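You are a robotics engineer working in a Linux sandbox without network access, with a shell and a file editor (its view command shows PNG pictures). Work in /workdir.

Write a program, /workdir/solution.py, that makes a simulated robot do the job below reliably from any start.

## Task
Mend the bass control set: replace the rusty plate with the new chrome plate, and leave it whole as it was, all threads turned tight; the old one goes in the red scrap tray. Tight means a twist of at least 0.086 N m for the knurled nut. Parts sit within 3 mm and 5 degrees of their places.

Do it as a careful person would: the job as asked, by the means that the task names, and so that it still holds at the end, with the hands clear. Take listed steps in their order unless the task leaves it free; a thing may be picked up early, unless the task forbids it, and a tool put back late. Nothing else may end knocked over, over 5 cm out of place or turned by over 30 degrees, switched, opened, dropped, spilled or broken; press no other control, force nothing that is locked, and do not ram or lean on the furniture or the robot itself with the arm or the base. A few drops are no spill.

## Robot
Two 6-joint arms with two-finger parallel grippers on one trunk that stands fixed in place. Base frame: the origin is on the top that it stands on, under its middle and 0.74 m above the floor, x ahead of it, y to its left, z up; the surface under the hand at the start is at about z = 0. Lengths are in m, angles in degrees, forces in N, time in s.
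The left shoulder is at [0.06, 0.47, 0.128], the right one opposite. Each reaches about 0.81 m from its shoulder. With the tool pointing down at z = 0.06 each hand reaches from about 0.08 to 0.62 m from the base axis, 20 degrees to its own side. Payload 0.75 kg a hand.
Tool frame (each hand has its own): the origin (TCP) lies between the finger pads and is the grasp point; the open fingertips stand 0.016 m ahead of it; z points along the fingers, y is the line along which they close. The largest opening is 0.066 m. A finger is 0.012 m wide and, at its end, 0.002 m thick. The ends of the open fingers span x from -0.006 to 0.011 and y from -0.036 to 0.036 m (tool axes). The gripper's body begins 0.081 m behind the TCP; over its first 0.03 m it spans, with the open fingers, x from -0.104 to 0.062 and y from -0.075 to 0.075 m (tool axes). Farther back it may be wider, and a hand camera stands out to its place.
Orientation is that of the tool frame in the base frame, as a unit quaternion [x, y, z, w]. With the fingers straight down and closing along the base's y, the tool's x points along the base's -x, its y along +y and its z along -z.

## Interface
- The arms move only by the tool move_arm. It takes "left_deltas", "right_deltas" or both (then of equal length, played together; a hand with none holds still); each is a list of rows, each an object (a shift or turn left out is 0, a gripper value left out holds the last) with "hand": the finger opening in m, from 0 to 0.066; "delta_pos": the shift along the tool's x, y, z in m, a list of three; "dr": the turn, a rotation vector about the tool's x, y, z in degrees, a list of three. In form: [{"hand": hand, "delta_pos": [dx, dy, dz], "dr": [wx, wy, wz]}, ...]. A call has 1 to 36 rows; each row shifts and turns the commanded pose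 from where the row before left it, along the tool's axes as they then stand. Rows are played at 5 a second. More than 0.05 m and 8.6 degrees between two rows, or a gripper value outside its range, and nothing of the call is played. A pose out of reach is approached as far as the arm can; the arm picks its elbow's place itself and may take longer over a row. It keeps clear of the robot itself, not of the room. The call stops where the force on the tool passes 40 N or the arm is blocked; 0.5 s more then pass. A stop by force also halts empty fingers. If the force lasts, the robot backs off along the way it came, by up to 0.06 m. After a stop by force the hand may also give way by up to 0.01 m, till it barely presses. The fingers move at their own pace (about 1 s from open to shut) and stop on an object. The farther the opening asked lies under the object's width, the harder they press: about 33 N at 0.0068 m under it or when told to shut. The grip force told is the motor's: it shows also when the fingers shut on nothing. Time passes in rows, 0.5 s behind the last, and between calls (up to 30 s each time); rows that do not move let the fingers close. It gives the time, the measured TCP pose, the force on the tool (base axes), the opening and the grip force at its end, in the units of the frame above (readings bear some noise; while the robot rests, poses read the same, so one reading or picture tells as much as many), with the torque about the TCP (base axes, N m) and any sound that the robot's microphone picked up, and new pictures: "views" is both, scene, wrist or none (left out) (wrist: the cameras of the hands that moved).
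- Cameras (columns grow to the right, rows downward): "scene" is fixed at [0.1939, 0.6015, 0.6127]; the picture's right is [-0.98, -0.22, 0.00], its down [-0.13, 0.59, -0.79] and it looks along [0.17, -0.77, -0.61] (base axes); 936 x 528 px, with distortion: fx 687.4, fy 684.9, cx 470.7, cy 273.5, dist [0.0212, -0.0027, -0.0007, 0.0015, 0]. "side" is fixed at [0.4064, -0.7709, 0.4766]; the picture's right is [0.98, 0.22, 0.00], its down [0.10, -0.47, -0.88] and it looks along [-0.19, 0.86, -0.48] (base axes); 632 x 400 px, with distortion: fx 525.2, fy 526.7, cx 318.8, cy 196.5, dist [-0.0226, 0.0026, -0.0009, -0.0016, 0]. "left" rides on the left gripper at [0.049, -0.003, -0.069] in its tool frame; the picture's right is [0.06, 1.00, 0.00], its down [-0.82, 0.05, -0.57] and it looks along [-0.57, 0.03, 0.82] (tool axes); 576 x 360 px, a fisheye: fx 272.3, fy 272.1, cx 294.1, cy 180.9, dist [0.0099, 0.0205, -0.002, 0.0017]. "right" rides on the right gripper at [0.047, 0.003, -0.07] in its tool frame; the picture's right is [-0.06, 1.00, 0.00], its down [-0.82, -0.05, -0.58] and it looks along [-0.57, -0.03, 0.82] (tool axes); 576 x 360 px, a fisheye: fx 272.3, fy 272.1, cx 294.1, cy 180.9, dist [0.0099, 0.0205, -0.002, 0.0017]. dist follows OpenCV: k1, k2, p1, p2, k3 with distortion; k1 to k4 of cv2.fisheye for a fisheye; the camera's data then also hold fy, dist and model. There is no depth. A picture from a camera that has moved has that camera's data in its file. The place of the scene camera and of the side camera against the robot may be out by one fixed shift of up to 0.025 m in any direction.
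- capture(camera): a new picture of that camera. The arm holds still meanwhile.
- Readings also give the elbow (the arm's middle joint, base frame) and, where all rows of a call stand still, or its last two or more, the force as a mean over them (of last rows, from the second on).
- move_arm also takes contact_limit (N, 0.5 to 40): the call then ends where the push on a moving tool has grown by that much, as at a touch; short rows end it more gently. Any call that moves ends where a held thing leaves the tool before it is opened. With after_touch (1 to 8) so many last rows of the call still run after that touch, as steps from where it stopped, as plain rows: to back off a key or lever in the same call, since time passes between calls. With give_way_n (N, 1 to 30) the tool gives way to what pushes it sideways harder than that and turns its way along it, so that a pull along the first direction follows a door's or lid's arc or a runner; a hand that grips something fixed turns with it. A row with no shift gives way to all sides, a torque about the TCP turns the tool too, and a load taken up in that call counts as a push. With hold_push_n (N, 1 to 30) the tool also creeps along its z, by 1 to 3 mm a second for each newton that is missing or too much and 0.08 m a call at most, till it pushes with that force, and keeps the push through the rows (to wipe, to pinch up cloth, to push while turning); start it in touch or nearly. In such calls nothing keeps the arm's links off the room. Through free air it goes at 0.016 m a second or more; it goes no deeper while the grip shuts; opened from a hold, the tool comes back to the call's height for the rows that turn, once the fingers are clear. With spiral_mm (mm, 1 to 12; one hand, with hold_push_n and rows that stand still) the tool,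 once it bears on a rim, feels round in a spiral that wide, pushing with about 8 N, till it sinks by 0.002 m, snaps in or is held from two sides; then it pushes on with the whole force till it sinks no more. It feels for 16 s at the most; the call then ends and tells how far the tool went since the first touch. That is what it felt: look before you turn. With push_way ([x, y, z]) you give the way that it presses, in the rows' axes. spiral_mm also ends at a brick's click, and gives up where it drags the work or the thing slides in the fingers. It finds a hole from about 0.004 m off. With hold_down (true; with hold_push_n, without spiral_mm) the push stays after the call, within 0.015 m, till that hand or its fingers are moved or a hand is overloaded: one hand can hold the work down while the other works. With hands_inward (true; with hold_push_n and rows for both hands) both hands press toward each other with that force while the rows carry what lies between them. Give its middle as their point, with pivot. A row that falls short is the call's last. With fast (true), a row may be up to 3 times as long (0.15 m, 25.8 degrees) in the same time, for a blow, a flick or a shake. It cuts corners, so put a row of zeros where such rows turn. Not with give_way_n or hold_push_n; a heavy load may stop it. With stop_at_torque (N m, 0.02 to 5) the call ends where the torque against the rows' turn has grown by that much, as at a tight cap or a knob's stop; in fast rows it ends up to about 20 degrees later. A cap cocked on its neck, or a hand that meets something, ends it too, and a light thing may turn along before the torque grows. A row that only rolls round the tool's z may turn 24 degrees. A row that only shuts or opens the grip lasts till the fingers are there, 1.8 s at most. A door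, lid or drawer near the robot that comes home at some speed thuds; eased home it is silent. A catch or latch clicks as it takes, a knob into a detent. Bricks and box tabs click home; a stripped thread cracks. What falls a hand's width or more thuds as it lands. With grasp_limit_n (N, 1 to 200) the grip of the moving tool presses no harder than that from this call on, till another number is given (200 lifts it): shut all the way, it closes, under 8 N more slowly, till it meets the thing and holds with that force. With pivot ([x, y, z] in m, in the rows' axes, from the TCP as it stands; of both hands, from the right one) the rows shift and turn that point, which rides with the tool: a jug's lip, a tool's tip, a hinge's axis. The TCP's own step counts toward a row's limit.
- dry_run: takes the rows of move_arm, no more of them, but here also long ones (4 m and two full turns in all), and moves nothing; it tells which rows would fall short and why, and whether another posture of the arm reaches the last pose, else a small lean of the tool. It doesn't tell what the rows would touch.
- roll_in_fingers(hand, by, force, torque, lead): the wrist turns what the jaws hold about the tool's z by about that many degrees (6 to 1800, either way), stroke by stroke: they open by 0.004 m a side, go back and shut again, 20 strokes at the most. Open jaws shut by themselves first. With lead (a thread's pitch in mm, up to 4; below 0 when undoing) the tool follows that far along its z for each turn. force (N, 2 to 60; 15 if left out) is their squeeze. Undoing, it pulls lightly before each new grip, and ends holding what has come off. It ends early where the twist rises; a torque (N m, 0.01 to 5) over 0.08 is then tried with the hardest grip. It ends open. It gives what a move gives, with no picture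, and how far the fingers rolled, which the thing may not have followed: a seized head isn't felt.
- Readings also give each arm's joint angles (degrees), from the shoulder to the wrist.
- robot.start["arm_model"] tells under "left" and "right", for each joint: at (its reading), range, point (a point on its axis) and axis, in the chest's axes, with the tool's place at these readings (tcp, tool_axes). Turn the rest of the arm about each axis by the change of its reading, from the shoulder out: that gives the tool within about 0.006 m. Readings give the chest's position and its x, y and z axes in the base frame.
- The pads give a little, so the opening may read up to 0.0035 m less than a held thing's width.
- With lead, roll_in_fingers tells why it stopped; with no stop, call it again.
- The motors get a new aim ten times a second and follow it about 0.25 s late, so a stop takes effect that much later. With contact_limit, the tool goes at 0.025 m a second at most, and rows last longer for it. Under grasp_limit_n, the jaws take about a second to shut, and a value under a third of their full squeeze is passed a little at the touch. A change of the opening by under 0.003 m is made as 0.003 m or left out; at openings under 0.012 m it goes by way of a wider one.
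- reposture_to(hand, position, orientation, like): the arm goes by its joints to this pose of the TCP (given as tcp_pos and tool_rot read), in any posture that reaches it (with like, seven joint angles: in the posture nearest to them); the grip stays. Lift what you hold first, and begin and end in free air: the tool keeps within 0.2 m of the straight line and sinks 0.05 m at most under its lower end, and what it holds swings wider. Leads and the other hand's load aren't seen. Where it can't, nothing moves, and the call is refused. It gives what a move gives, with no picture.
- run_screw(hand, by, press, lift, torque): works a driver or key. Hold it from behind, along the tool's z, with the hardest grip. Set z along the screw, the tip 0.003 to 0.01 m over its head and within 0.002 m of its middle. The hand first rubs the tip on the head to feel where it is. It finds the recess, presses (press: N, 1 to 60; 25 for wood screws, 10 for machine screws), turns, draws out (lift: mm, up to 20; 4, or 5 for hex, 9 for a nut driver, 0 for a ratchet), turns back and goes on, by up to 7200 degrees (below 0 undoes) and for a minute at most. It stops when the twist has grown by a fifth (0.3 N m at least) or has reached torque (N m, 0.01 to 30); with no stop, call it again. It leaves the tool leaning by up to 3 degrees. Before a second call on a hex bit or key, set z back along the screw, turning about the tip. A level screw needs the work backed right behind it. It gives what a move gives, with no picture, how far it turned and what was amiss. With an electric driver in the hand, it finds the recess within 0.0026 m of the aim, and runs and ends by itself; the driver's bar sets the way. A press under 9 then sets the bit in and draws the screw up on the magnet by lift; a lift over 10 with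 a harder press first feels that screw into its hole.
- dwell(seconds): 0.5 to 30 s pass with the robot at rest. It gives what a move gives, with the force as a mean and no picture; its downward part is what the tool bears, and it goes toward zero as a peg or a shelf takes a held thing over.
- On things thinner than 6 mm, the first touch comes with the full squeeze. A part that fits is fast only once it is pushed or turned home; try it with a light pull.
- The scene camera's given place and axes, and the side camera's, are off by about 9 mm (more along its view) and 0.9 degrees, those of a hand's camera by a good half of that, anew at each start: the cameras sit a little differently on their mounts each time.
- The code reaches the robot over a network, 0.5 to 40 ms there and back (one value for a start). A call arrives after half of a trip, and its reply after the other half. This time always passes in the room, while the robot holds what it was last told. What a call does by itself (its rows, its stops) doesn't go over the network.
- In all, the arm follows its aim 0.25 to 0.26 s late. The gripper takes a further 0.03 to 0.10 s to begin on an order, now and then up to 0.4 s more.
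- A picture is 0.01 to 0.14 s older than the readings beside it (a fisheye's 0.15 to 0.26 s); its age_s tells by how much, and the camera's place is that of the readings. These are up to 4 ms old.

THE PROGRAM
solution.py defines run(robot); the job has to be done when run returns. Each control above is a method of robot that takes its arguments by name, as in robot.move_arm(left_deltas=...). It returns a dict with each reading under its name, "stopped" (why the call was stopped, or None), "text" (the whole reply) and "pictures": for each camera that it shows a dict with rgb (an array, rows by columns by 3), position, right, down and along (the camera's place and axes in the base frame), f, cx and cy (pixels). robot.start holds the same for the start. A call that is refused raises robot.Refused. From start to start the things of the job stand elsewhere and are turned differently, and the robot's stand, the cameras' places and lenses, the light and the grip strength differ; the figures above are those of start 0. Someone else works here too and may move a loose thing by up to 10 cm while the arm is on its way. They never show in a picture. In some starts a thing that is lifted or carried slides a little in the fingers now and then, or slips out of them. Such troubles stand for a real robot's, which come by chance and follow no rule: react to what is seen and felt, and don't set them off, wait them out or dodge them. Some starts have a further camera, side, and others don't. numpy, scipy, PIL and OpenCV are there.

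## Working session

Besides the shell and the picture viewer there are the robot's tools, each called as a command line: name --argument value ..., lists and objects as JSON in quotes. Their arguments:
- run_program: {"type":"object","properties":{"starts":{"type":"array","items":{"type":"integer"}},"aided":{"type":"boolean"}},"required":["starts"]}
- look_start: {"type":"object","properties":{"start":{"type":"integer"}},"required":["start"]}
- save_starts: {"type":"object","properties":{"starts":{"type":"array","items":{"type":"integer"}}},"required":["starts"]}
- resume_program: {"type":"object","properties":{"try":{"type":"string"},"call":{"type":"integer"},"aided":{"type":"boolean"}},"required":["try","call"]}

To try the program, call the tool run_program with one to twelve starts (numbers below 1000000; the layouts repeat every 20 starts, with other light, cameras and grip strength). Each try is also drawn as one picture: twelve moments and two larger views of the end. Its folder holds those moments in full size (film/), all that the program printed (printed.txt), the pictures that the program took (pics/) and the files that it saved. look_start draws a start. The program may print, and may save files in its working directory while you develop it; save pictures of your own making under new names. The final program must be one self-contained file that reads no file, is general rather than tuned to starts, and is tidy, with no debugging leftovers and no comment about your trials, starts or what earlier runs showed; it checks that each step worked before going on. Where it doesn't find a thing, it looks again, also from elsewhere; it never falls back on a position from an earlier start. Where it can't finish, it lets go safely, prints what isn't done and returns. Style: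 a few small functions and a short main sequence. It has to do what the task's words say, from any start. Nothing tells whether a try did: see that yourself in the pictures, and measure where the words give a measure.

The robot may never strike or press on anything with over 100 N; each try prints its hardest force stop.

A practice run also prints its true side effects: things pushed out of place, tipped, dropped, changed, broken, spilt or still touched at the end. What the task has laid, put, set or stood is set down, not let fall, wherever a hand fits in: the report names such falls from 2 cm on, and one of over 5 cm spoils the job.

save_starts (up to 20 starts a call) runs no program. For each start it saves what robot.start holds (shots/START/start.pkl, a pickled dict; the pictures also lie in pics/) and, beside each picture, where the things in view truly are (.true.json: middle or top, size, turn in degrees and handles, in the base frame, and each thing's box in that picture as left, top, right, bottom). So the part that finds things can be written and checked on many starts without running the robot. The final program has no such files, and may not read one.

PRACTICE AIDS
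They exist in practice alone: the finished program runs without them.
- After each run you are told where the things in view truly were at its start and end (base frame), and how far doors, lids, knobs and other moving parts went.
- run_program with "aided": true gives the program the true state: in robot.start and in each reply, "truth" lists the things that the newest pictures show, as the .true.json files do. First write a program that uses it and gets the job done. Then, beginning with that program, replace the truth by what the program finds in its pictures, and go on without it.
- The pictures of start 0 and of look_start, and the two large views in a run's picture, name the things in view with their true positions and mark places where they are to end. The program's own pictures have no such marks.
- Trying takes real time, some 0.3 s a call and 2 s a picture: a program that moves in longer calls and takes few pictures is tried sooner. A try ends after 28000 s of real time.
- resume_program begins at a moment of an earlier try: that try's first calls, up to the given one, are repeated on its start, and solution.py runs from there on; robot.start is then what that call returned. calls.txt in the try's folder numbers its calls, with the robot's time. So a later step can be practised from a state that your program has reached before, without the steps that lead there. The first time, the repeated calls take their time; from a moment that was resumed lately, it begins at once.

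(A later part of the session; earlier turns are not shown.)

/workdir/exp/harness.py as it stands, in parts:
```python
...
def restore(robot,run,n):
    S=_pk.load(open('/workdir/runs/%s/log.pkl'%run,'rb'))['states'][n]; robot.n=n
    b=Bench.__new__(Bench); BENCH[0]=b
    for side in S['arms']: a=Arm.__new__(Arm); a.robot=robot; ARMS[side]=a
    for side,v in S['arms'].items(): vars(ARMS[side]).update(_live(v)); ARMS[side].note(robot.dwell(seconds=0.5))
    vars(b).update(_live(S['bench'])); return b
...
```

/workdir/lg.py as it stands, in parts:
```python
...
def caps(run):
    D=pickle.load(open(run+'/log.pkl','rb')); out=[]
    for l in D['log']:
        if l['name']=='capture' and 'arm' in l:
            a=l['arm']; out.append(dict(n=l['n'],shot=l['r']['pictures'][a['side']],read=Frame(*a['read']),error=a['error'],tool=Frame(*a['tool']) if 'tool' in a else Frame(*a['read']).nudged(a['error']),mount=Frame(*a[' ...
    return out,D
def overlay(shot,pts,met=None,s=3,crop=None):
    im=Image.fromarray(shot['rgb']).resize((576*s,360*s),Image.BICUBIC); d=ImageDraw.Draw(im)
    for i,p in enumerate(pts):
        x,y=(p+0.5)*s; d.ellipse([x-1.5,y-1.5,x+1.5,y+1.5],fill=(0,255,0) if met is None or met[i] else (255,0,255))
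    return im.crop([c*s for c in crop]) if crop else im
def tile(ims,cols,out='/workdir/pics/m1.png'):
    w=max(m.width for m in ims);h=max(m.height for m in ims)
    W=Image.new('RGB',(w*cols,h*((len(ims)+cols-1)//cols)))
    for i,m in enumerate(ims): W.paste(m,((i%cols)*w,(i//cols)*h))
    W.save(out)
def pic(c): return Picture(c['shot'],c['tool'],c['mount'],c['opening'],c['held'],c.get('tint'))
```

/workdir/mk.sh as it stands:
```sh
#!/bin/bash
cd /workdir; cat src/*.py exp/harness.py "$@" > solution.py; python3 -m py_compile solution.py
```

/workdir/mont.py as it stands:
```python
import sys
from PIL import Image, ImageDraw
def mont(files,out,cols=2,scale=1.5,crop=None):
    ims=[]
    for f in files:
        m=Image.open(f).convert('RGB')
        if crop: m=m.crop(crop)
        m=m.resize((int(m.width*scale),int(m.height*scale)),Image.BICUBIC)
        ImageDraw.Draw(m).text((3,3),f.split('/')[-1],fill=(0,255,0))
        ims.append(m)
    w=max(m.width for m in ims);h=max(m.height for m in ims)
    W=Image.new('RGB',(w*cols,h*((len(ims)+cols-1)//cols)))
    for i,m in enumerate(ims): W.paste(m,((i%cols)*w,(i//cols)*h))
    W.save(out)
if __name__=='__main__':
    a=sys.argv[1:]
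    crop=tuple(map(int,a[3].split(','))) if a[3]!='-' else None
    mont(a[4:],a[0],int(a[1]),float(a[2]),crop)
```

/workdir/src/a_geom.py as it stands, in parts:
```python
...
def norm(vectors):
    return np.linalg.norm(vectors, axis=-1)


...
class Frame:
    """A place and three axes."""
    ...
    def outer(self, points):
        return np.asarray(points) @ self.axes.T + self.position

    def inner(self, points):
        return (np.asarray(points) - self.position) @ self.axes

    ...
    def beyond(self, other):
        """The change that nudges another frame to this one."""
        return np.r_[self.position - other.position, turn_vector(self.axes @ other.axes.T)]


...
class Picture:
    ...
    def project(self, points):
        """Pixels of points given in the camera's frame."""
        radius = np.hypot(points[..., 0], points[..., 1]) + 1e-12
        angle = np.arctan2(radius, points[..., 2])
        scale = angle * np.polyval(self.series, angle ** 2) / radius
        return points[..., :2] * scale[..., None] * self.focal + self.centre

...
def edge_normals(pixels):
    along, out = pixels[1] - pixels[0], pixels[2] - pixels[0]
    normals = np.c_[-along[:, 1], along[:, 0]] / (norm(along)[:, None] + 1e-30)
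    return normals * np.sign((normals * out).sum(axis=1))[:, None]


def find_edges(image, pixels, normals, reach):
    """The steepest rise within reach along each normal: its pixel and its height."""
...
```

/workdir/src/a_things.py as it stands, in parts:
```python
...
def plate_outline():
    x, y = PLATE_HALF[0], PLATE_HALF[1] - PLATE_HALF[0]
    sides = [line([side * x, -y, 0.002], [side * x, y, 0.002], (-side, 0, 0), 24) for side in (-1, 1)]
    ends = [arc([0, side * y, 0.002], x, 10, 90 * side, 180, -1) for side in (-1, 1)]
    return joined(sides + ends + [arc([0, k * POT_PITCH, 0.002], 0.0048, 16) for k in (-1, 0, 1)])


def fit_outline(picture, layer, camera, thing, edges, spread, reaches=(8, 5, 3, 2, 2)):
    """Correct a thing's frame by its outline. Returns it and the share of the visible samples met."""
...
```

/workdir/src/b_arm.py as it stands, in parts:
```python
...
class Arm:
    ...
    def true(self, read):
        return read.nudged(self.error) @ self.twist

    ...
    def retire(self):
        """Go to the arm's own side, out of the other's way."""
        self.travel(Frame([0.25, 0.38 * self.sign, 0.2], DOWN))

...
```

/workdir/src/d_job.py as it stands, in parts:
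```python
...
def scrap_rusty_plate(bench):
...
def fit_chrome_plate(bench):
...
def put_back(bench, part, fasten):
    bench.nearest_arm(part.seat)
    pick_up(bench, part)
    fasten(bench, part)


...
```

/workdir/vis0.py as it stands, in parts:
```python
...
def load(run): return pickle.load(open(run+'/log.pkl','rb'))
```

```bash
cd /workdir && cat src/d_job.py; cat exp/harness.py; ls exp
```

```text
# ---------------------------------------------------------------- knobs and nuts

STROKE = 270              # degrees that the wrist turns between two grips
NUT_OPENING = 0.026
TIGHT = 0.14              # N m above the free-running twist


def fit_small(picture, kind, camera, thing, between=None):
    """Correct a knob's or nut's frame across its axis; between is the gap that it shows through."""
    if kind is KNOB:
        layer, edges = picture.light, knob_outline(thing.inner(camera.position))
    else:
        layer, edges = picture.blue, nut_outline()
    if between:
        edges = edges[:, abs(edges[0, :, 1]) < between / 2 - 0.0025]
    return fit_outline(picture, layer, camera, thing, edges, [0.003, 0.002, 1e-5, 0.01, 0.01, 0.01], (6, 4, 3, 2))


def look_at_load(arm, picture):
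    """Where a held knob or nut sits in the fingers."""
    load, met = fit_small(picture, arm.held, arm.mount, arm.load, between=arm["gripper_width"])
    if met < 0.4:
        raise Trouble(f"the {arm.held.name} sits askew in the fingers")
    return load


def park(bench, part):
    """Stand the held knob or nut on a free place on the table."""
    arm = bench.arm
    around = grid(*2 * [np.linspace(-0.024, 0.024, 13)], [0])
    for spot in free_spots(bench, part):
        goal = spot @ arm.load.inverse()
        arm.travel(goal)
        if (plan_view([arm.picture()], "table", spot.outer(around)) < -0.5).mean() < 0.05:
            arm.align(goal)
            arm.touch(goal)
            part.place = levelled(arm.tool @ arm.load, 0)
            arm.let_go(SMALL_OPENING)
            part.place = hover(arm, part.kind, part.place, upright_grip, bench.taken(but=part))
            return
    raise Trouble(f"there is no room for the {part.kind.name}")


def upright_grip(thing):
    return thing @ upright_load().inverse()


def pick_up(bench, part):
    """Take a knob or nut from the table, with the fingertips level with its foot."""
    arm, kind = bench.arm, part.kind
    arm.fingers(SMALL_OPENING)
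    part.place = hover(arm, kind, part.place, upright_grip, bench.taken(but=part))
    arm.align(upright_grip(part.place))
    arm.glide(raised(upright_grip(part.place), 0.035))
    picture = arm.picture()
    seen, score = find([picture], kind, part.place, 0.008)
    if score < FOUND:
        raise Trouble(f"the {kind.name} is no longer under the hand")
    part.place = fit_small(picture, kind, arm.tool @ arm.mount, seen)[0]
    arm.touch(upright_grip(part.place))
    arm.relax()
    if not arm.grasp(kind):
        raise Trouble(f"the fingers missed the {kind.name}")
    arm.load = upright_load()
    arm.glide(raised(arm.tool, 0.01))
    arm.load = look_at_load(arm, arm.picture())


def lower_on_shaft(bench, seat, slack):
    """Thread the held knob or nut over its shaft, till it bears within slack of the seat."""
    arm = bench.arm
    goal = seat @ arm.load.inverse()
    load = look_at_load(arm, approach(bench, goal))
    if norm(load.position - arm.load.position) > 0.001:
        raise Trouble(f"the {arm.held.name} has slid in the fingers")
    if arm.touch(goal) > slack:
        raise Trouble(f"the {arm.held.name} did not go over its shaft")


def pull_knob(bench, knob):
    arm = bench.arm
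    arm.load = upright_load(0.002)
    goal = knob.seat @ arm.load.inverse()
    arm.fingers(SMALL_OPENING)
    approach(bench, goal)
    if not arm.glide(goal):
        raise Trouble("the fingers did not get beside the knob")
    arm.relax()
    if not arm.grasp(KNOB) or not arm.glide(raised(arm.tool, 0.016), push=25):
        raise Trouble("the knob did not come off")


def push_knob(bench, knob):
    arm = bench.arm
    lower_on_shaft(bench, knob.seat, slack=0.004)
    while "snap" not in arm.reply["text"]:
        if arm["wrist_force"][2] > 27 or arm.tool.position[2] < KNOB_FOOT + TIP - 0.004:
            raise Trouble("the knob did not snap home")
        arm.shift(-0.0012 * UP)
    knob.place = None
    arm.let_go(SMALL_OPENING)


def regrip(arm, nut, wrist_turn, height):
    """Let the nut go, turn the wrist to the start of a stroke, and take the nut again."""
    arm.fingers(NUT_OPENING)
    arm.roll(arm.wrist_turn(arm.tool) - wrist_turn)
    arm.shift(0.6 * (nut.seat.outer(height * UP) - arm.tool.outer([GRIP_X, 0, TIP])))
    if not arm.grasp(NUT):
        raise Trouble("the nut is not on its shaft")


def stroke_start(arm, seat, wrist_turn):
    """The seat, turned so that a hand that holds a nut on it has its wrist at that angle."""
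    return spun(seat, wrist_turn - arm.wrist_turn(upright_grip(seat)))


def undo_nut(bench, nut):
    arm = bench.arm
    goal = upright_grip(raised(stroke_start(arm, nut.seat, -STROKE / 2), 0.002))
    arm.fingers(NUT_OPENING)
    approach(bench, goal)
    if not arm.glide(goal):
        raise Trouble("the fingers did not get beside the nut")
    arm.relax()
    for turned in range(0, 2 * THREAD_TURN, STROKE):
        regrip(arm, nut, -STROKE / 2, 0.002 + 0.003 * min(turned / THREAD_TURN, 1))
        arm.roll(-STROKE)
        if turned + STROKE > THREAD_TURN:
            arm.load = upright_load(arm.tool.position[2] - TIP - THREAD_TOP)
            if arm.glide(raised(arm.tool, 0.004), step=0.0015) and arm.glide(raised(arm.tool, 0.014)):
                return
            arm.relax()
    raise Trouble("the nut did not come off")


def tighten_stroke(arm, nut, twists):
    """One stroke in small steps; twists gathers what the free nut takes. Tells whether it is tight."""
    while arm.wrist_turn(arm.tool) > -STROKE / 2:
        arm.roll(10)
        free = np.percentile(twists[:-3], 85)
        if arm["torque"][2] > free + TIGHT and arm.torque_at_rest() > free + TIGHT:
            return True
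        if arm["torque"][2] < free + 0.06:
            twists.append(arm["torque"][2])
        if norm((arm.tool.outer([GRIP_X, 0, TIP]) - nut.seat.position)[:2]) > 0.0035:
            break
    return False


def drive_nut(bench, nut):
    arm = bench.arm
    lower_on_shaft(bench, levelled(stroke_start(arm, nut.seat, STROKE / 2), THREAD_TOP), slack=0.008)
    arm.roll(STROKE)
    nut.place, twists = None, []
    arm.relax()
    for turned in range(STROKE, 2 * THREAD_TURN, STROKE):
        regrip(arm, nut, STROKE / 2, 0.002)
        if turned + STROKE < THREAD_TURN - 300:
            arm.roll(STROKE)
            twists.append(arm["torque"][2])
        elif tighten_stroke(arm, nut, twists):
            arm.fingers(NUT_OPENING)
            arm.let_go(NUT_OPENING)
            return
    raise Trouble("the nut does not get tight")


# ---------------------------------------------------------------- plates

PLATE_OPENING = 0.046


def either_way(arm, thing, load):
    """The hand's frame that has a plate at thing, whichever way round it reaches best; or None."""
    goals = [spun(thing, angle) @ load.inverse() for angle in (0, 180)]
    goals.sort(key=lambda goal: arm.stretch(goal) + 1e-4 * abs(arm.wrist_turn(goal)))
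    return next((goal for goal in goals if arm.reaches(goal)), None)


def plate_goal(arm, thing):
    goal = either_way(arm, thing, arm.load)
    if goal is None:
        raise Trouble("the plate's place is out of reach")
    return goal


def choose_plate_grip(bench, *places):
    """Set to work the arm, with the most upright hand, that can have a plate at all these places."""
    bench.arm.retire()
    for lean in (0, 8, -8, 16, -16, 24, -24):
        for arm in sorted(bench.arms, key=lambda arm: sum(norm(place.position - arm.shoulder) for place in places)):
            if all(either_way(arm, place, plate_load(lean)) for place in places):
                bench.use(arm).load = plate_load(lean)
                return arm
    raise Trouble("no arm reaches both of the plate's places")


def across_tray(arm, tray):
    """Where the hand sees the tray past the plate that it carries."""
    goal = plate_goal(arm, raised(tray, 0.01))
    view = raised(rolled(goal, 90 * np.sign(arm.wrist_turn(goal))), 0.13)
    return arm.within_reach(view @ Frame([0.015, 0, 0], np.eye(3)))


def scrap_rusty_plate(bench):
    rusty = bench.rusty
    arm = choose_plate_grip(bench, rusty.seat, raised(bench.tray, 0.01))
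    goal = plate_goal(arm, rusty.seat)
    arm.fingers(PLATE_OPENING)
    approach(bench, goal)
    if not arm.glide(goal):
        raise Trouble("the fingers did not get beside the rusty plate")
    arm.relax()
    if not arm.grasp(RUSTY) or not arm.glide(raised(arm.tool, 0.028), push=10):
        raise Trouble("the rusty plate did not come off")
    bench.tray = hover(arm, TRAY, bench.tray, lambda tray: across_tray(arm, tray))
    goal = plate_goal(arm, raised(bench.tray, 0.01))
    arm.travel(goal)
    arm.touch(goal)
    arm.let_go(0.038)
    arm.picture()


def look_at_chrome(arm, plate, spread):
    picture = arm.picture()
    seen, met = fit_outline(picture, picture.blue, arm.tool @ arm.mount, plate, plate_outline(), spread,
                            (14, 10, 6, 3, 2, 2))
    if met < 0.4:
        raise Trouble("the chrome plate is no longer under the hand")
    plate = levelled(seen, plate.position[2])
    arm.correct(plate @ seen.inverse() @ arm.tool)
    return plate


def look_at_held_plate(arm, picture):
    load, met = fit_outline(picture, picture.blue, arm.mount, arm.load, plate_outline(),
                            [0.002, 0.0007, 0.0015, 1, 3, 1.5])
    if met < 0.4:
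        raise Trouble("the chrome plate sits askew in the fingers")
    return load


def fit_chrome_plate(bench):
    chrome = bench.chrome
    arm = choose_plate_grip(bench, raised(chrome.place, 0.018), chrome.seat)
    arm.fingers(PLATE_OPENING)
    chrome.place = hover(arm, CHROME, chrome.place, lambda plate: plate_goal(arm, raised(plate, 0.018)))
    plate = plate_goal(arm, raised(chrome.place, 0.018)) @ arm.load
    plate = look_at_chrome(arm, plate, [0.005, 0.005, 0.002, 0.5, 0.7, 3])
    arm.align(plate @ arm.load.inverse())
    arm.glide(raised(plate, 0.03) @ arm.load.inverse())
    plate = look_at_chrome(arm, plate, [0.002, 0.002, 0.002, 0.5, 0.7, 1])
    arm.glide(plate @ arm.load.inverse())
    arm.relax()
    if not arm.grasp(CHROME):
        raise Trouble("the fingers missed the chrome plate")
    arm.glide(raised(arm.tool, 0.015))
    arm.load = look_at_held_plate(arm, arm.picture())
    goal = plate_goal(arm, chrome.seat)
    seat = goal @ arm.load
    arm.load = look_at_held_plate(arm, approach(bench, goal))
    if arm.touch(seat @ arm.load.inverse(), push=6) > 0.003:
        raise Trouble("the chrome plate did not go over the shafts")
    arm.let_go(PLATE_OPENING)
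    arm.picture()


# ---------------------------------------------------------------- the job

def take_off(bench, part, remove):
    bench.nearest_arm(part.seat)
    remove(bench, part)
    park(bench, part)


def put_back(bench, part, fasten):
    bench.nearest_arm(part.seat)
    pick_up(bench, part)
    fasten(bench, part)


def run(robot):
    bench = Bench(robot)
    survey(bench)
    for knob in bench.knobs:
        take_off(bench, knob, pull_knob)
    for nut in reversed(bench.nuts):
        take_off(bench, nut, undo_nut)
    scrap_rusty_plate(bench)
    fit_chrome_plate(bench)
    for nut in reversed(bench.nuts):
        put_back(bench, nut, drive_nut)
    for knob in bench.knobs:
        put_back(bench, knob, push_knob)
    bench.arm.retire()

import pickle as _pk, os as _os, traceback as _tb, time as _time
np.set_printoptions(precision=2,suppress=True,linewidth=200)
LOG=[]; ARMS={}; TRACE=[]; SPY=[None]; BENCH=[None]; DEPTH=[0]
_init=Arm.__init__
def _init2(s,robot,side): _init(s,robot,side); ARMS[side]=s
Arm.__init__=_init2
_binit=Bench.__init__
def _binit2(s,robot): _binit(s,robot); BENCH[0]=s
Bench.__init__=_binit2
def tr(*a): TRACE.append('%4d %s'%(SPY[0].n,'  '*DEPTH[0])+' '.join(str(x) for x in a))
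def _plain(v):
    if isinstance(v,Frame): return ('F',v.position,v.axes)
    if isinstance(v,Kind): return ('K',v.name)
    if isinstance(v,Arm): return ('A',v.side)
    if isinstance(v,Part): return ('Q',_plain(vars(v)))
    if isinstance(v,Picture): return ('P',v.shot,_plain(v.tool),_plain(v.mount),v.opening,v.held,v.tint)
    if isinstance(v,dict): return {k:_plain(x) for k,x in v.items()}
    if isinstance(v,list): return [_plain(x) for x in v]
    if isinstance(v,tuple): return ('T',[_plain(x) for x in v])
    return v
def _live(v):
    if isinstance(v,tuple):
        if v[0]=='F': return Frame(v[1],v[2])
        if v[0]=='K': return [k for k in globals().values() if isinstance(k,Kind) and k.name==v[1]][0]
        if v[0]=='A': return ARMS[v[1]]
        if v[0]=='Q': q=Part.__new__(Part); vars(q).update(_live(v[1])); return q
        if v[0]=='P': return Picture(v[1],_live(v[2]),_live(v[3]),*v[4:])
        return tuple(_live(x) for x in v[1])
    if isinstance(v,dict): return {k:_live(x) for k,x in v.items()}
    if isinstance(v,list): return [_live(x) for x in v]
    return v
_pinit=Picture.__init__
def _pinit2(s,shot,*a): _pinit(s,shot,*a); s.shot=shot
Picture.__init__=_pinit2
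STATES={}
def _snap():
    b=BENCH[0]
    STATES[SPY[0].n]=dict(bench=_plain(vars(b)),arms={a.side:_plain({k:v for k,v in vars(a).items() if k not in('robot','reply')}) for a in b.arms})
def restore(robot,run,n):
    S=_pk.load(open('/workdir/runs/%s/log.pkl'%run,'rb'))['states'][n]; robot.n=n
    b=Bench.__new__(Bench); BENCH[0]=b
    for side in S['arms']: a=Arm.__new__(Arm); a.robot=robot; ARMS[side]=a
    for side,v in S['arms'].items(): vars(ARMS[side]).update(_live(v)); ARMS[side].note(robot.dwell(seconds=0.5))
    vars(b).update(_live(S['bench'])); return b
class Spy:
    def __init__(s,robot): s._r=robot; s.start=robot.start; s.Refused=robot.Refused; s.n=0; SPY[0]=s
    def __getattr__(s,name):
        f=getattr(s._r,name)
        def call(**k):
            r=f(**k); s.n+=1
            rec=dict(n=s.n,name=name,k=k,r=dict(r))
            if name=='capture':
                a=ARMS.get(k['camera'])
                if a is not None: rec['arm']=dict(read=(a.read.position,a.read.axes),tool=(a.tool.position,a.tool.axes),error=a.error.copy(),mount=(a.mount.position,a.mount.axes),opening=a['gripper_width'],side=a.side,held=tuple(a.held.half) if a.held else (0,0),tint=a.tint,load=(a.load.position,a.load.axes) if a.load else None)
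            LOG.append(rec)
            if name=='dry_run':
                if 'short' in r['text']: tr('[dry]',r['text'][:160].replace('\n',' / '))
            elif name!='capture' and text(r): tr('[%s] %s'%(name,text(r)[:200]))
            return r
        return call
def truth(robot,name): return [t for t in robot.start['truth'] if t['name']==name]
def text(r): return ' / '.join(l for l in r['text'].split('\n') if l and not l.startswith(('left_','right_','chest','time','left joints','right joints')))
def mm(v): return (np.asarray(v)*1000).round(1)
def err(a): return np.r_[a.error*[1e3,1e3,1e3,1,1,1],turn_vector(a.twist.axes)[2]].round(1)
def fr(f): return '%s %s'%(mm(f.position),turn_vector(f.axes@(DOWN if f.axes[2,2]<0 else np.eye(3))).round(1))
def state(a): return '%s tip %s F %s w %.1f'%(a.side[0],mm(a.tool.outer([GRIP_X,0,TIP])),np.array(a['wrist_force']).round(0),a['gripper_width']*1e3)
def _wrap(owner,name,say):
    f=getattr(owner,name) if owner else globals().get(name)
    if f is None: return
    def g(*a,**k):
        r=f(*a,**k); m=say(r,*a,**k)
        if m: tr(name,m)
        return r
    setattr(owner,name,g) if owner else globals().__setitem__(name,g)
def _step(name):
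    f=globals().get(name)
    if f is None: return
    def g(*a,**k):
        if DEPTH[0]==0 and BENCH[0] and name!='survey': _snap()
        tr('>>',name,*[x.kind.name+str(mm(x.seat.position[1])) for x in a if isinstance(x,Part)]); DEPTH[0]+=1
        try: return f(*a,**k)
        except Trouble as e:
            if not getattr(e,'told',0): e.told=1; tr('!!',name,repr(e)); print(SPY[0].n,name,repr(e))
            raise
        finally: DEPTH[0]-=1
    globals()[name]=g
_wrap(None,'find',lambda r,p,k,near,rad,*a,**kw:'%s r%d %s d %s s %.2f'%(k.name,rad*1e3,fr(r[0]),mm(r[0].position-near.position)[:2],r[1]))
_wrap(None,'fit_base',lambda r,p,*a:'%s d %s'%(r[1],(r[0].beyond(p.tool)*[1e3,1e3,1e3,1,1,1]).round(1)))
_wrap(None,'fit_outline',lambda r,p,l,c,t,*a:'%s d %s q %.2f'%(fr(r[0]),(r[0].beyond(t)*[1e3,1e3,1e3,1,1,1]).round(1),r[1]))
_wrap(None,'fit_mount',lambda r,*a:'%.2f'%r[1])
_wrap(None,'measure_base',lambda r,*a:fr(r))
_wrap(Arm,'correct',lambda r,a,t:'%s %s'%(a.side[0],err(a)))
_wrap(Arm,'glide',lambda r,a,g,*x,**k:'%s miss %s %s'%(r,(a.tool.beyond(g)*[1e3,1e3,1e3,1,1,1]).round(1),state(a)))
_wrap(Arm,'grasp',lambda r,a,k:'%s %s'%(r,state(a)))
_wrap(Arm,'roll',lambda r,a,x,**k:'%d tz %.2f j %d %s'%(x,a['torque'][2],a['joint angles'][6],state(a)) if a['gripper_width']<0.02 else '')
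_wrap(Arm,'torque_at_rest',lambda r,a:'%.3f'%r)
for _n in 'survey take_off put_back park pick_up pull_knob push_knob undo_nut drive_nut scrap_rusty_plate fit_chrome_plate search approach hover choose_plate_grip replace_plate persist stand_up'.split(): _step(_n)
_run=run
def run(robot):
    spy=Spy(robot); t0=_time.time()
    try: globals().get('main',_run)(spy)
    except Trouble as e: print("END",repr(e))
    except Exception: print(_tb.format_exc()[-500:]); tr(_tb.format_exc())
    finally:
        print('calls',spy.n,'real',round(_time.time()-t0))
        _pk.dump(dict(log=LOG,start=dict(robot.start),states=STATES),open('log.pkl','wb')); open('trace.txt','w').write('\n'.join(TRACE)+'\n')
base.py
e2.py
e3.py
e4.py
e5.py
e6.py
e7.py
flow.py
harness.py
m1.py
m10.py
m11.py
m12.py
m2.py
m3.py
m4.py
m5.py
m6.py
m7.py
m8.py
m9.py
s1.py
x1.py
```

```bash
cd /workdir && cat exp/x1.py; cat > exp/x2.py <<'EOF'

def main(robot):
    bench=restore(robot,'024_start1',729)
    scrap_rusty_plate(bench)
    fit_chrome_plate(bench)
    for nut in reversed(bench.nuts):
        put_back(bench, nut, drive_nut)
    for knob in bench.knobs:
        put_back(bench, knob, push_knob)
    bench.arm.retire()
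EOF
./mk.sh exp/x2.py; ls runs | tail -8; cat lg.py
```

```text
def main(robot):
    bench=restore(robot,'024_start1',729); rusty=bench.rusty
    arm = choose_plate_grip(bench, rusty.seat, raised(bench.tray, 0.01))
    goal = plate_goal(arm, rusty.seat); arm.fingers(PLATE_OPENING); approach(bench, goal); print(arm.glide(goal)); arm.relax(); print(arm.grasp(RUSTY),state(arm))
    arm.glide(raised(arm.tool, 0.028), push=10); arm.rise(); H0=arm.load
    def look(tag):
        p=arm.picture(); H,q=fit_outline(p,-p.blue*0.5-p.light,p.mount,arm.load,plate_outline(),[0.003, 0.0007, 0.002, 1, 4, 1.5],(12,8,5,3,2,2)); arm.load=H if q>0.5 else arm.load
        print(tag,arm.reply['time'],(H.beyond(H0)*[1e3,1e3,1e3,1,1,1]).round(1),round(q,2))
    A=Frame([0.25,-0.25,0.11],DOWN); B=Frame([0.25,-0.1,0.11],DOWN); arm.move(A); look('start')
    for i in range(2): arm.robot.dwell(seconds=30); look('rest')
    for stride in (0.008,0.03,0.048):
        for i in range(4):
            arm.steer(arm.aim_for(B),stride); arm.steer(arm.aim_for(A),stride); look(stride)
    for i in range(4):
        arm.steer(arm.aim_for(raised(A,0.1)),0.03); arm.steer(arm.aim_for(A),0.03); look('up')
023_start1
023_start12
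023_start4
024_start0
024_start1
024_start12
024_start4
025_start1
import sys,glob,pickle,numpy as np
from PIL import Image, ImageDraw
for f in sorted(glob.glob('/workdir/src/*.py')): exec(open(f).read())
np.set_printoptions(precision=2,suppress=True,linewidth=200)
def caps(run):
    D=pickle.load(open(run+'/log.pkl','rb')); out=[]
    for l in D['log']:
        if l['name']=='capture' and 'arm' in l:
            a=l['arm']; out.append(dict(n=l['n'],shot=l['r']['pictures'][a['side']],read=Frame(*a['read']),error=a['error'],tool=Frame(*a['tool']) if 'tool' in a else Frame(*a['read']).nudged(a['error']),mount=Frame(*a['mount']),opening=a['opening'],side=a['side'],held=a.get('held',(0,0)),tint=a.get('tint')))
    return out,D
def overlay(shot,pts,met=None,s=3,crop=None):
    im=Image.fromarray(shot['rgb']).resize((576*s,360*s),Image.BICUBIC); d=ImageDraw.Draw(im)
    for i,p in enumerate(pts):
        x,y=(p+0.5)*s; d.ellipse([x-1.5,y-1.5,x+1.5,y+1.5],fill=(0,255,0) if met is None or met[i] else (255,0,255))
    return im.crop([c*s for c in crop]) if crop else im
def tile(ims,cols,out='/workdir/pics/m1.png'):
    w=max(m.width for m in ims);h=max(m.height for m in ims)
    W=Image.new('RGB',(w*cols,h*((len(ims)+cols-1)//cols)))
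    for i,m in enumerate(ims): W.paste(m,((i%cols)*w,(i//cols)*h))
    W.save(out)
def pic(c): return Picture(c['shot'],c['tool'],c['mount'],c['opening'],c['held'],c.get('tint'))
```

resume_program --try "024_start1" --call 729

```text
start 1: the program ran to its end; ended at 941 s after 175 calls; force stops 0; side effects: cp plate is still touched; picture: runs/026_start1/film.png
truly, at the start (base frame, m): chrome plate middle [0.405, 0.202, 0.019], turned 32.0 degrees; knurled nut middle [0.316, 0.062, 0.039], turned -90.0 degrees; dome knob middle [0.316, 0.062, 0.053], turned -90.0 degrees; knurled nut middle [0.316, 0.01, 0.039], turned -90.0 degrees; dome knob middle [0.316, 0.01, 0.053], turned -90.0 degrees; knurled nut middle [0.316, -0.042, 0.039], turned -90.0 degrees; dome knob middle [0.316, -0.042, 0.053], turned -90.0 degrees; rusty plate middle [0.316, 0.01, 0.035], turned -90.0 degrees; red scrap tray top [0.223, -0.042, 0.004], turned 5.0 degrees; scrap tray middle [0.223, -0.042, 0.014], turned 5.0 degrees; plate rest middle [0.405, 0.202, 0.009], turned -58.0 degrees; leaflet middle [0.492, -0.111, 0.133], turned -82.0 degrees; keeper bar middle [0.301, -0.43, 0.018], turned -90.0 degrees; ferrite bar middle [0.246, -0.43, 0.018], turned -90.0 degrees
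truly, at the end (base frame, m): chrome plate middle [0.315, 0.011, 0.088], turned -90.0 degrees; knurled nut middle [0.262, 0.134, 0.003], turned 112.0 degrees; dome knob middle [0.31, 0.138, 0.009], turned -91.0 degrees; knurled nut middle [0.2, 0.09, 0.003], turned 110.0 degrees; dome knob middle [0.248, 0.095, 0.009], turned -65.0 degrees; knurled nut middle [0.31, -0.169, 0.003], turned -24.0 degrees; dome knob middle [0.314, -0.123, 0.009], turned -90.0 degrees; rusty plate middle [0.226, -0.043, 0.005], turned -85.0 degrees; red scrap tray top [0.223, -0.044, 0.004], turned 5.0 degrees; scrap tray middle [0.223, -0.044, 0.014], turned 5.0 degrees; ferrite bar middle [0.246, -0.43, 0.018], turned -90.0 degrees; keeper bar middle [0.301, -0.43, 0.018], turned -90.0 degrees; ribbed board middle [0.301, -0.43, 0.007], turned -90.0 degrees; leaflet middle [0.495, -0.117, 0.133], turned -82.0 degrees; keeper bar middle [0.356, -0.43, 0.018], turned -90.0 degrees; plate rest middle [0.405, 0.202, 0.009], turned -58.0 degrees
904 fit_chrome_plate Trouble('the chrome plate sits askew in the fingers')
END Trouble('the chrome plate sits askew in the fingers')
calls 904 real 54
```

```bash
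cd /workdir && cat runs/026_start1/trace.txt | cut -c1-200; ls runs/026_start1 runs/026_start1/pics
```

```text
 731 >> scrap_rusty_plate
 731   >> choose_plate_grip
 737   >> approach
 741     fit_base [39 29 26] d [-1.  -0.8  0.1  0.1 -0.  -0. ]
 741     correct r [ 7.   5.7 -1.1 -1.6  1.2  0.  -3.4]
 759   glide True miss [-0.4  0.5  0.6  0.7 -0.3  0.9] r tip [319.3  23.5  27.6] F [1. 2. 4.] w 45.5
 764   grasp True r tip [319.5  23.   26.3] F [-2. -2. -0.] w 31.1
 776   glide True miss [ 0.6  0.  -0.4 -1.   0.5 -0.2] r tip [320.   22.7  53.9] F [-3. -5. -5.] w 31.1
 776   >> hover
 782     find scrap tray r30 [225.5 -31.2   0. ] [0.  0.  7.4] d [0. 8.] s 0.93
 787     find scrap tray r30 [227.5 -31.2   0. ] [0.  0.  7.4] d [2. 0.] s 0.93
 810   glide True miss [ 0.4 -0.3 -0.5 -0.   0.1  0.2] r tip [228.  -31.6   7.5] F [1. 1. 2.] w 31.1
 814   glide False miss [ 0.1 -0.3  8.1 -0.   0.1  0.2] r tip [227.7 -31.6   4.1] F [-1. -2.  7.] w 31.1
 831   glide True miss [-0.1  0.4  0.6 -1.1  0.4  0. ] r tip [228.2 -29.4  25. ] F [ 0.  0. -6.] w 38.1
 834 >> fit_chrome_plate
 834   >> choose_plate_grip
 841   >> hover
 846     find chrome plate r30 [405.5 206.8   0. ] [  0.    0.  -55.6] d [ 8. -8.] s 0.90
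 851     find chrome plate r30 [403.5 204.8   0. ] [  0.    0.  -55.6] d [-2. -2.] s 0.93
 854   fit_outline [404.7 205.6  17.3] [ -0.9   0.7 -56.1] d [ 1.1  0.9 -0.7 -0.4  1.  -0.4] q 0.98
 854   correct l [-1.5 -0.5 -1.8  0.4 -6.1 -0.  -0.7]
 867   glide True miss [-0.7  0.   0.7  0.3 -0.2  0.2] l tip [404.1 205.7  41.7] F [ 3. -2.  4.] w 45.9
 869   fit_outline [404.2 207.5  18.3] [ -0.   -0.3 -55.6] d [-0.5  1.9  0.3 -0.1 -0.2  0.5] q 0.98
 869   correct l [-1.3 -0.6 -2.1  0.5 -5.9 -0.  -0.7]
 878   glide True miss [ 0.1 -0.1  0.6  0.4 -0.1 -0.4] l tip [404.3 207.5  11.6] F [ 0. -2.  4.] w 45.9
 883   grasp True l tip [404.2 207.7  11. ] F [-2. -1.  0.] w 31.1
 894   glide True miss [ 0.3 -0.2  0.4  0.9  1.6 -0.2] l tip [404.  207.8  26.5] F [-1. -0. -6.] w 31.1
 896   fit_outline [2.7 0.  9. ] [ 0.3 -0.8 89.1] d [-0.3  0.  -0.   0.7 -0.3 -0.8] q 0.68
 897   >> approach
 902     fit_base [16 32 30] d [ 1.5  1.  -0.7 -0.8  0.8  0. ]
 902     correct l [ 0.1  0.5 -2.8 -0.2 -5.1  0.  -0.7]
 904   fit_outline [ 2.9 -0.   8.3] [ 0.8 -0.4 89.1] d [ 0.1 -0.1 -0.6  0.   0.6 -0.1] q 0.35
 904   !! fit_chrome_plate Trouble('the chrome plate sits askew in the fingers')
runs/026_start1:
calls.txt
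film
film.png
log.pkl
pics
printed.txt
solution.py
trace.txt

runs/026_start1/pics:
781_right.json
781_right.png
793_right.json
793_right.png
835_right.json
835_right.png
840_right.json
840_right.png
888_right.json
888_right.png
900_left.json
900_left.png
905_left.json
905_left.png
908_left.json
908_left.png
923_left.json
923_left.png
951_left.json
951_left.png
957_left.json
957_left.png
```

View /workdir/runs/026_start1/film.png

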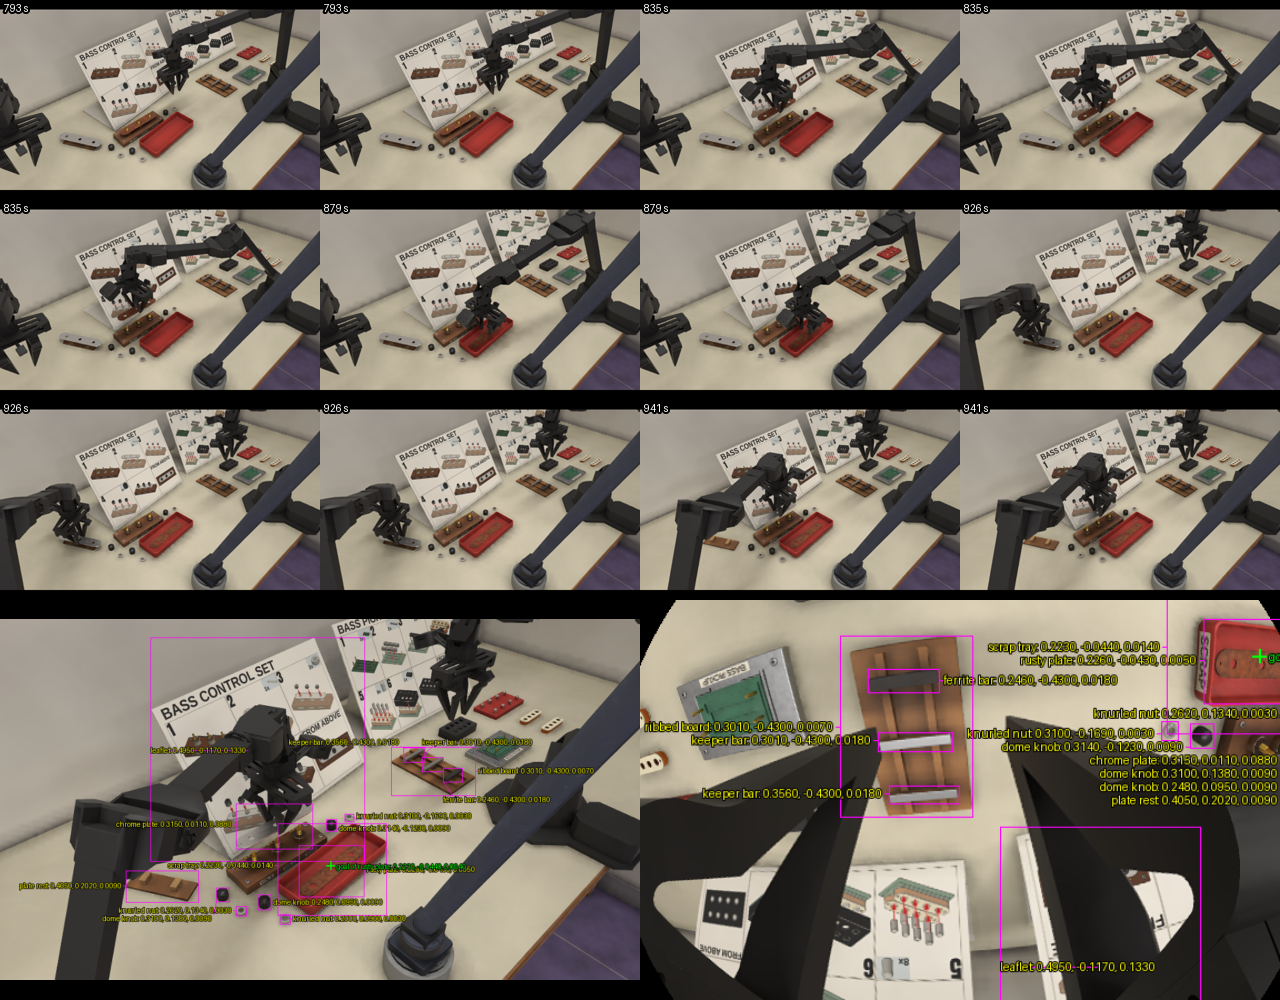

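```bash
cd /workdir && python3 - <<'EOF'
import json,glob
for s in range(20):
    seen={}
    for f in glob.glob(f'shots/{s}/pics/*.true.json'):
        d=json.load(open(f))
        for t in (d if isinstance(d,list) else d.get('things',d)):
            if t['name'] in('leaflet','rusty plate'): seen[(t['name'],tuple(t.get('middle')))]=t
    print(s,[(k[0][:4],k[1],v.get('size'),v.get('turn')) for k,v in seen.items()])
EOF
python3 mont.py pics/m1.png 2 1 - runs/026_start1/pics/{888_right,840_right,951_left,957_left}.png
```

```text
Traceback (most recent call last):
  File "<stdin>", line 7, in <module>
TypeError: 'NoneType' object is not iterable
```

View /workdir/pics/m1.png

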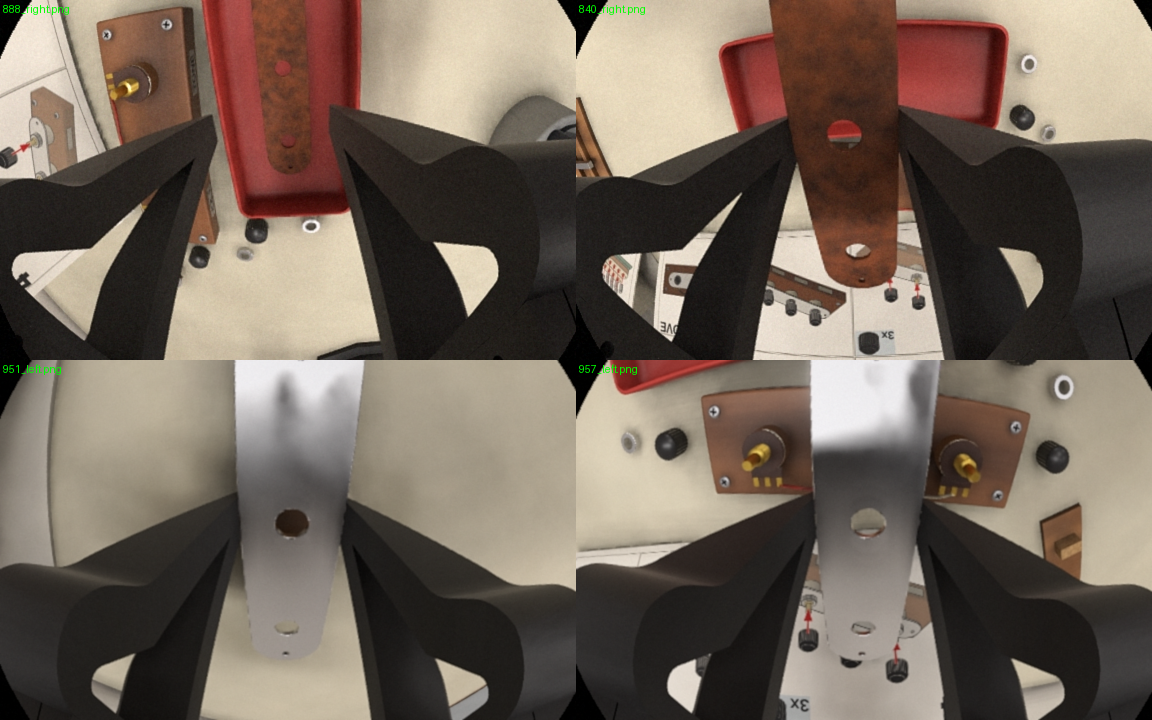

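```bash
cd /workdir && ls shots/1 shots/1/pics; python3 - <<'EOF'
import json,glob
d=json.load(open(glob.glob('shots/1/pics/*scene*.true.json')[0])); print(d if not isinstance(d,list) else [t for t in d if t['name']=='leaflet'])
for s in range(20):
    seen={}
    for f in glob.glob(f'shots/{s}/pics/*.true.json'):
        d=json.load(open(f))
        for t in (d if isinstance(d,list) else d.get('things',d)):
            if t['name'] in('leaflet','rusty plate'): seen[(t['name'],tuple(t.get('middle') or t.get('top')))]=t
    print(s,[(k[0][:4],k[1],v.get('turn')) for k,v in seen.items()])
EOF
```

```text
shots/1:
pics
start.pkl

shots/1/pics:
000_left.json
000_left.png
000_left.true.json
000_right.json
000_right.png
000_right.true.json
000_scene.json
000_scene.png
000_scene.true.json
000_side.json
000_side.png
000_side.true.json
{'time_s': 0.0, 'things': [{'name': 'chrome plate', 'centre': [0.405, 0.202, 0.019], 'size': [0.16, 0.032, 0.002], 'yaw': 32.0, 'tilt': 0, 'foot_top_z': [0.018, 0.02], 'box': [173, 359, 297, 401]}, {'name': 'knurled nut', 'centre': [0.316, 0.062, 0.039], 'size': [0.017, 0.017, 0.006], 'yaw': -90.0, 'tilt': 0, 'foot_top_z': [0.036, 0.042], 'box': [365, 349, 380, 357]}, {'name': 'dome knob', 'centre': [0.316, 0.062, 0.053], 'size': [0.02, 0.02, 0.018], 'yaw': -90.0, 'tilt': 0, 'foot_top_z': [0.044, 0.062], 'box': [362, 333, 381, 353]}, {'name': 'knurled nut', 'centre': [0.316, 0.01, 0.039], 'size': [0.017, 0.017, 0.006], 'yaw': -90.0, 'tilt': 0, 'foot_top_z': [0.036, 0.042], 'box': [399, 329, 413, 336]}, {'name': 'dome knob', 'centre': [0.316, 0.01, 0.053], 'size': [0.02, 0.02, 0.018], 'yaw': -90.0, 'tilt': 0, 'foot_top_z': [0.044, 0.062], 'box': [396, 313, 414, 333]}, {'name': 'knurled nut', 'centre': [0.316, -0.042, 0.039], 'size': [0.017, 0.017,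 0.006], 'yaw': -90.0, 'tilt': 0, 'foot_top_z': [0.036, 0.042], 'box': [431, 310, 445, 317]}, {'name': 'dome knob', 'centre': [0.316, -0.042, 0.053], 'size': [0.02, 0.02, 0.018], 'yaw': -90.0, 'tilt': 0, 'foot_top_z': [0.044, 0.062], 'box': [429, 294, 446, 313]}, {'name': 'rusty plate', 'centre': [0.316, 0.01, 0.035], 'size': [0.16, 0.032, 0.002], 'yaw': -90.0, 'tilt': 0, 'foot_top_z': [0.034, 0.036], 'box': [351, 300, 457, 368]}, {'name': 'red scrap tray', 'top': [0.223, -0.042, 0.004], 'size': [0.076, 0.2], 'yaw': 5.0}, {'name': 'scrap tray', 'centre': [0.223, -0.042, 0.014], 'size': [0.085, 0.21, 0.028], 'yaw': 5.0, 'tilt': 0, 'foot_top_z': [0.0, 0.028], 'box': [404, 300, 564, 434]}, {'name': 'plate rest', 'centre': [0.405, 0.202, 0.009], 'size': [0.04, 0.12, 0.018], 'yaw': -58.0, 'tilt': 0, 'foot_top_z': [0.0, 0.018], 'box': [184, 369, 282, 414]}, {'name': 'leaflet', 'centre': [0.492, -0.111, 0.133], 'size': [0.42, 0.193, 0.265], 'yaw': -82.0, 'tilt': 0, 'foot_top_z': [0.0, 0.265], 'box': [242, 45, 532, 358]}, {'name': 'keeper bar', 'centre': [0.301, -0.43, 0.018], 'size': [0.066, 0.009, 0.007], 'yaw': -90.0, 'tilt': 0, 'foot_top_z': [0.014, 0.021], 'box': [617, 202, 648, 223]}, {'name': 'ferrite bar', 'centre': [0.246, -0.43, 0.018], 'size': [0.056, 0.011, 0.007], 'yaw': -90.0, 'tilt': 0, 'foot_top_z': [0.014, 0.021], 'box': [648, 218, 676, 238]}]}Traceback (most recent call last):
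  File "<stdin>", line 8, in <module>
TypeError: 'NoneType' object is not iterable
```

```bash
cd /workdir && python3 - <<'EOF'
import json,glob,numpy as np
for s in range(20):
    seen={}
    for f in glob.glob(f'shots/{s}/pics/*.true.json'):
        for t in json.load(open(f))['things']:
            if t['name'] in('leaflet','rusty plate','chrome plate','scrap tray'): seen[(t['name'],tuple(t.get('centre')))]=t
    r=[v for k,v in seen.items() if k[0]=='rusty plate'][0]
    out=[]
    for k,v in seen.items():
        if k[0]=='leaflet':
            a=np.radians(v['yaw']); u=np.array([np.cos(a),np.sin(a)]); n=np.array([-u[1],u[0]]); n=n*np.sign(n[0])
            c=np.array(v['centre'][:2]); foot=c-n*v['size'][1]/2
            e=[foot+u*v['size'][0]/2*k for k in(-1,1)]
            def dist(p):
                p=np.array(p[:2]); t=np.clip((p-foot)@u,-v['size'][0]/2,v['size'][0]/2); return np.linalg.norm(p-foot-t*u)
            others={w['name'][:5]:round(dist(w['centre'])*1e3) for kk,w in seen.items() if kk[0]!='leaflet'}
            out.append((v['size'],np.round(e,2).tolist(),others))
    print(s,r['centre'][:2],out)
EOF
grep -h -o "leaflet middle[^;]*" runs/024_start1/*.txt | head; ls runs/024_start1
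```

```text
0 [0.366, -0.04] [([0.42, 0.193, 0.265], [[0.53, 0.25], [0.5, -0.17]], {'chrom': 250, 'rusty': 140, 'scrap': 201})]
1 [0.316, 0.01] [([0.42, 0.193, 0.265], [[0.37, 0.08], [0.43, -0.33]], {'chrom': 124, 'rusty': 61, 'scrap': 160})]
2 [0.366, 0.06] [([0.42, 0.193, 0.265], [[0.49, 0.24], [0.5, -0.18]], {'chrom': 248, 'rusty': 125, 'scrap': 155})]
3 [0.316, 0.01] [([0.42, 0.193, 0.265], [[0.48, 0.3], [0.45, -0.11]], {'chrom': 133, 'rusty': 145, 'scrap': 139})]
4 [0.266, 0.06] [([0.42, 0.193, 0.265], [[0.45, 0.34], [0.45, -0.08]], {'chrom': 157, 'rusty': 186, 'scrap': 156})]
5 [0.266, -0.04] [([0.42, 0.193, 0.265], [[0.42, 0.16], [0.45, -0.26]], {'chrom': 100, 'rusty': 165, 'scrap': 222})]
6 [0.316, -0.04] [([0.42, 0.193, 0.265], [[0.51, 0.11], [0.5, -0.31]], {'chrom': 178, 'rusty': 187, 'scrap': 207})]
7 [0.266, 0.06] [([0.42, 0.193, 0.265], [[0.45, 0.18], [0.4, -0.24]], {'chrom': 242, 'rusty': 170, 'scrap': 267})]
8 [0.366, 0.06] [([0.42, 0.193, 0.265], [[0.52, 0.23], [0.55, -0.18]], {'chrom': 283, 'rusty': 166, 'scrap': 266})]
9 [0.366, 0.06] [([0.42, 0.193, 0.265], [[0.51, 0.21], [0.55, -0.21]], {'chrom': 238, 'rusty': 154, 'scrap': 286})]
10 [0.366, -0.04] [([0.42, 0.193, 0.265], [[0.49, 0.22], [0.53, -0.2]], {'chrom': 152, 'rusty': 151, 'scrap': 245})]
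11 [0.316, 0.01] [([0.42, 0.193, 0.265], [[0.46, 0.31], [0.43, -0.11]], {'chrom': 224, 'rusty': 123, 'scrap': 135})]
12 [0.366, 0.11] [([0.42, 0.193, 0.265], [[0.54, 0.32], [0.54, -0.1]], {'chrom': 256, 'rusty': 174, 'scrap': 78})]
13 [0.366, 0.06] [([0.42, 0.193, 0.265], [[0.54, 0.31], [0.53, -0.11]], {'chrom': 125, 'rusty': 169, 'scrap': 165})]
14 [0.266, 0.01] [([0.42, 0.193, 0.265], [[0.37, 0.29], [0.4, -0.13]], {'chrom': 254, 'rusty': 123, 'scrap': 124})]
15 [0.366, 0.06] [([0.42, 0.193, 0.265], [[0.5, 0.3], [0.51, -0.12]], {'chrom': 192, 'rusty': 140, 'scrap': 176})]
16 [0.316, -0.04] [([0.42, 0.193, 0.265], [[0.5, 0.28], [0.49, -0.14]], {'chrom': 206, 'rusty': 175, 'scrap': 170})]
17 [0.316, 0.01] [([0.42, 0.193, 0.265], [[0.5, 0.13], [0.47, -0.29]], {'chrom': 174, 'rusty': 176, 'scrap': 248})]
18 [0.366, 0.06] [([0.42, 0.193, 0.265], [[0.5, 0.25], [0.51, -0.17]], {'chrom': 119, 'rusty': 138, 'scrap': 212})]
19 [0.266, 0.01] [([0.42, 0.193, 0.265], [[0.36, 0.24], [0.41, -0.18]], {'chrom': 223, 'rusty': 119, 'scrap': 185})]
calls.txt
film
film.png
log.pkl
pics
printed.txt
solution.py
trace.txt
```

```bash
cd /workdir && cat > t_held.py <<'EOF'
from lg import *
import sys
run=sys.argv[1]; C,D=caps(run); ims=[]
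L={l['n']:l for l in D['log']}
for c in C:
    if c['n'] not in map(int,sys.argv[2:]): continue
    p=pic(c); load=Frame(*L[c['n']]['arm']['load'])
    for name,layer in (('blue',p.blue),):
        H,q=fit_outline(p,layer,p.mount,load,plate_outline(),[0.002,0.0007,0.003,1,4,1.5],(12,8,5,3,2,2))
        print(c['n'],name,(H.beyond(load)*[1e3,1e3,1e3,1,1,1]).round(2),round(q,2))
        px=p.project(p.mount.inner(H.outer(plate_outline()))); f,r=find_edges(layer,px[0],edge_normals(px),2)
        ims.append(overlay(c['shot'],px[0],(r>0.3)&(norm(f-px[0])<1.2),s=2,crop=(150,0,450,360)))
        ims.append(Image.fromarray(np.uint8(np.clip((layer+1.5)/2.7,0,1)*255)).resize((1152,720)).crop((300,0,900,720)).convert('RGB'))
tile(ims,4)
EOF
python3 t_held.py runs/026_start1 896 904
```

```text
896 blue [-0.26  0.01 -0.05  0.73 -0.31 -0.85] 0.68
```

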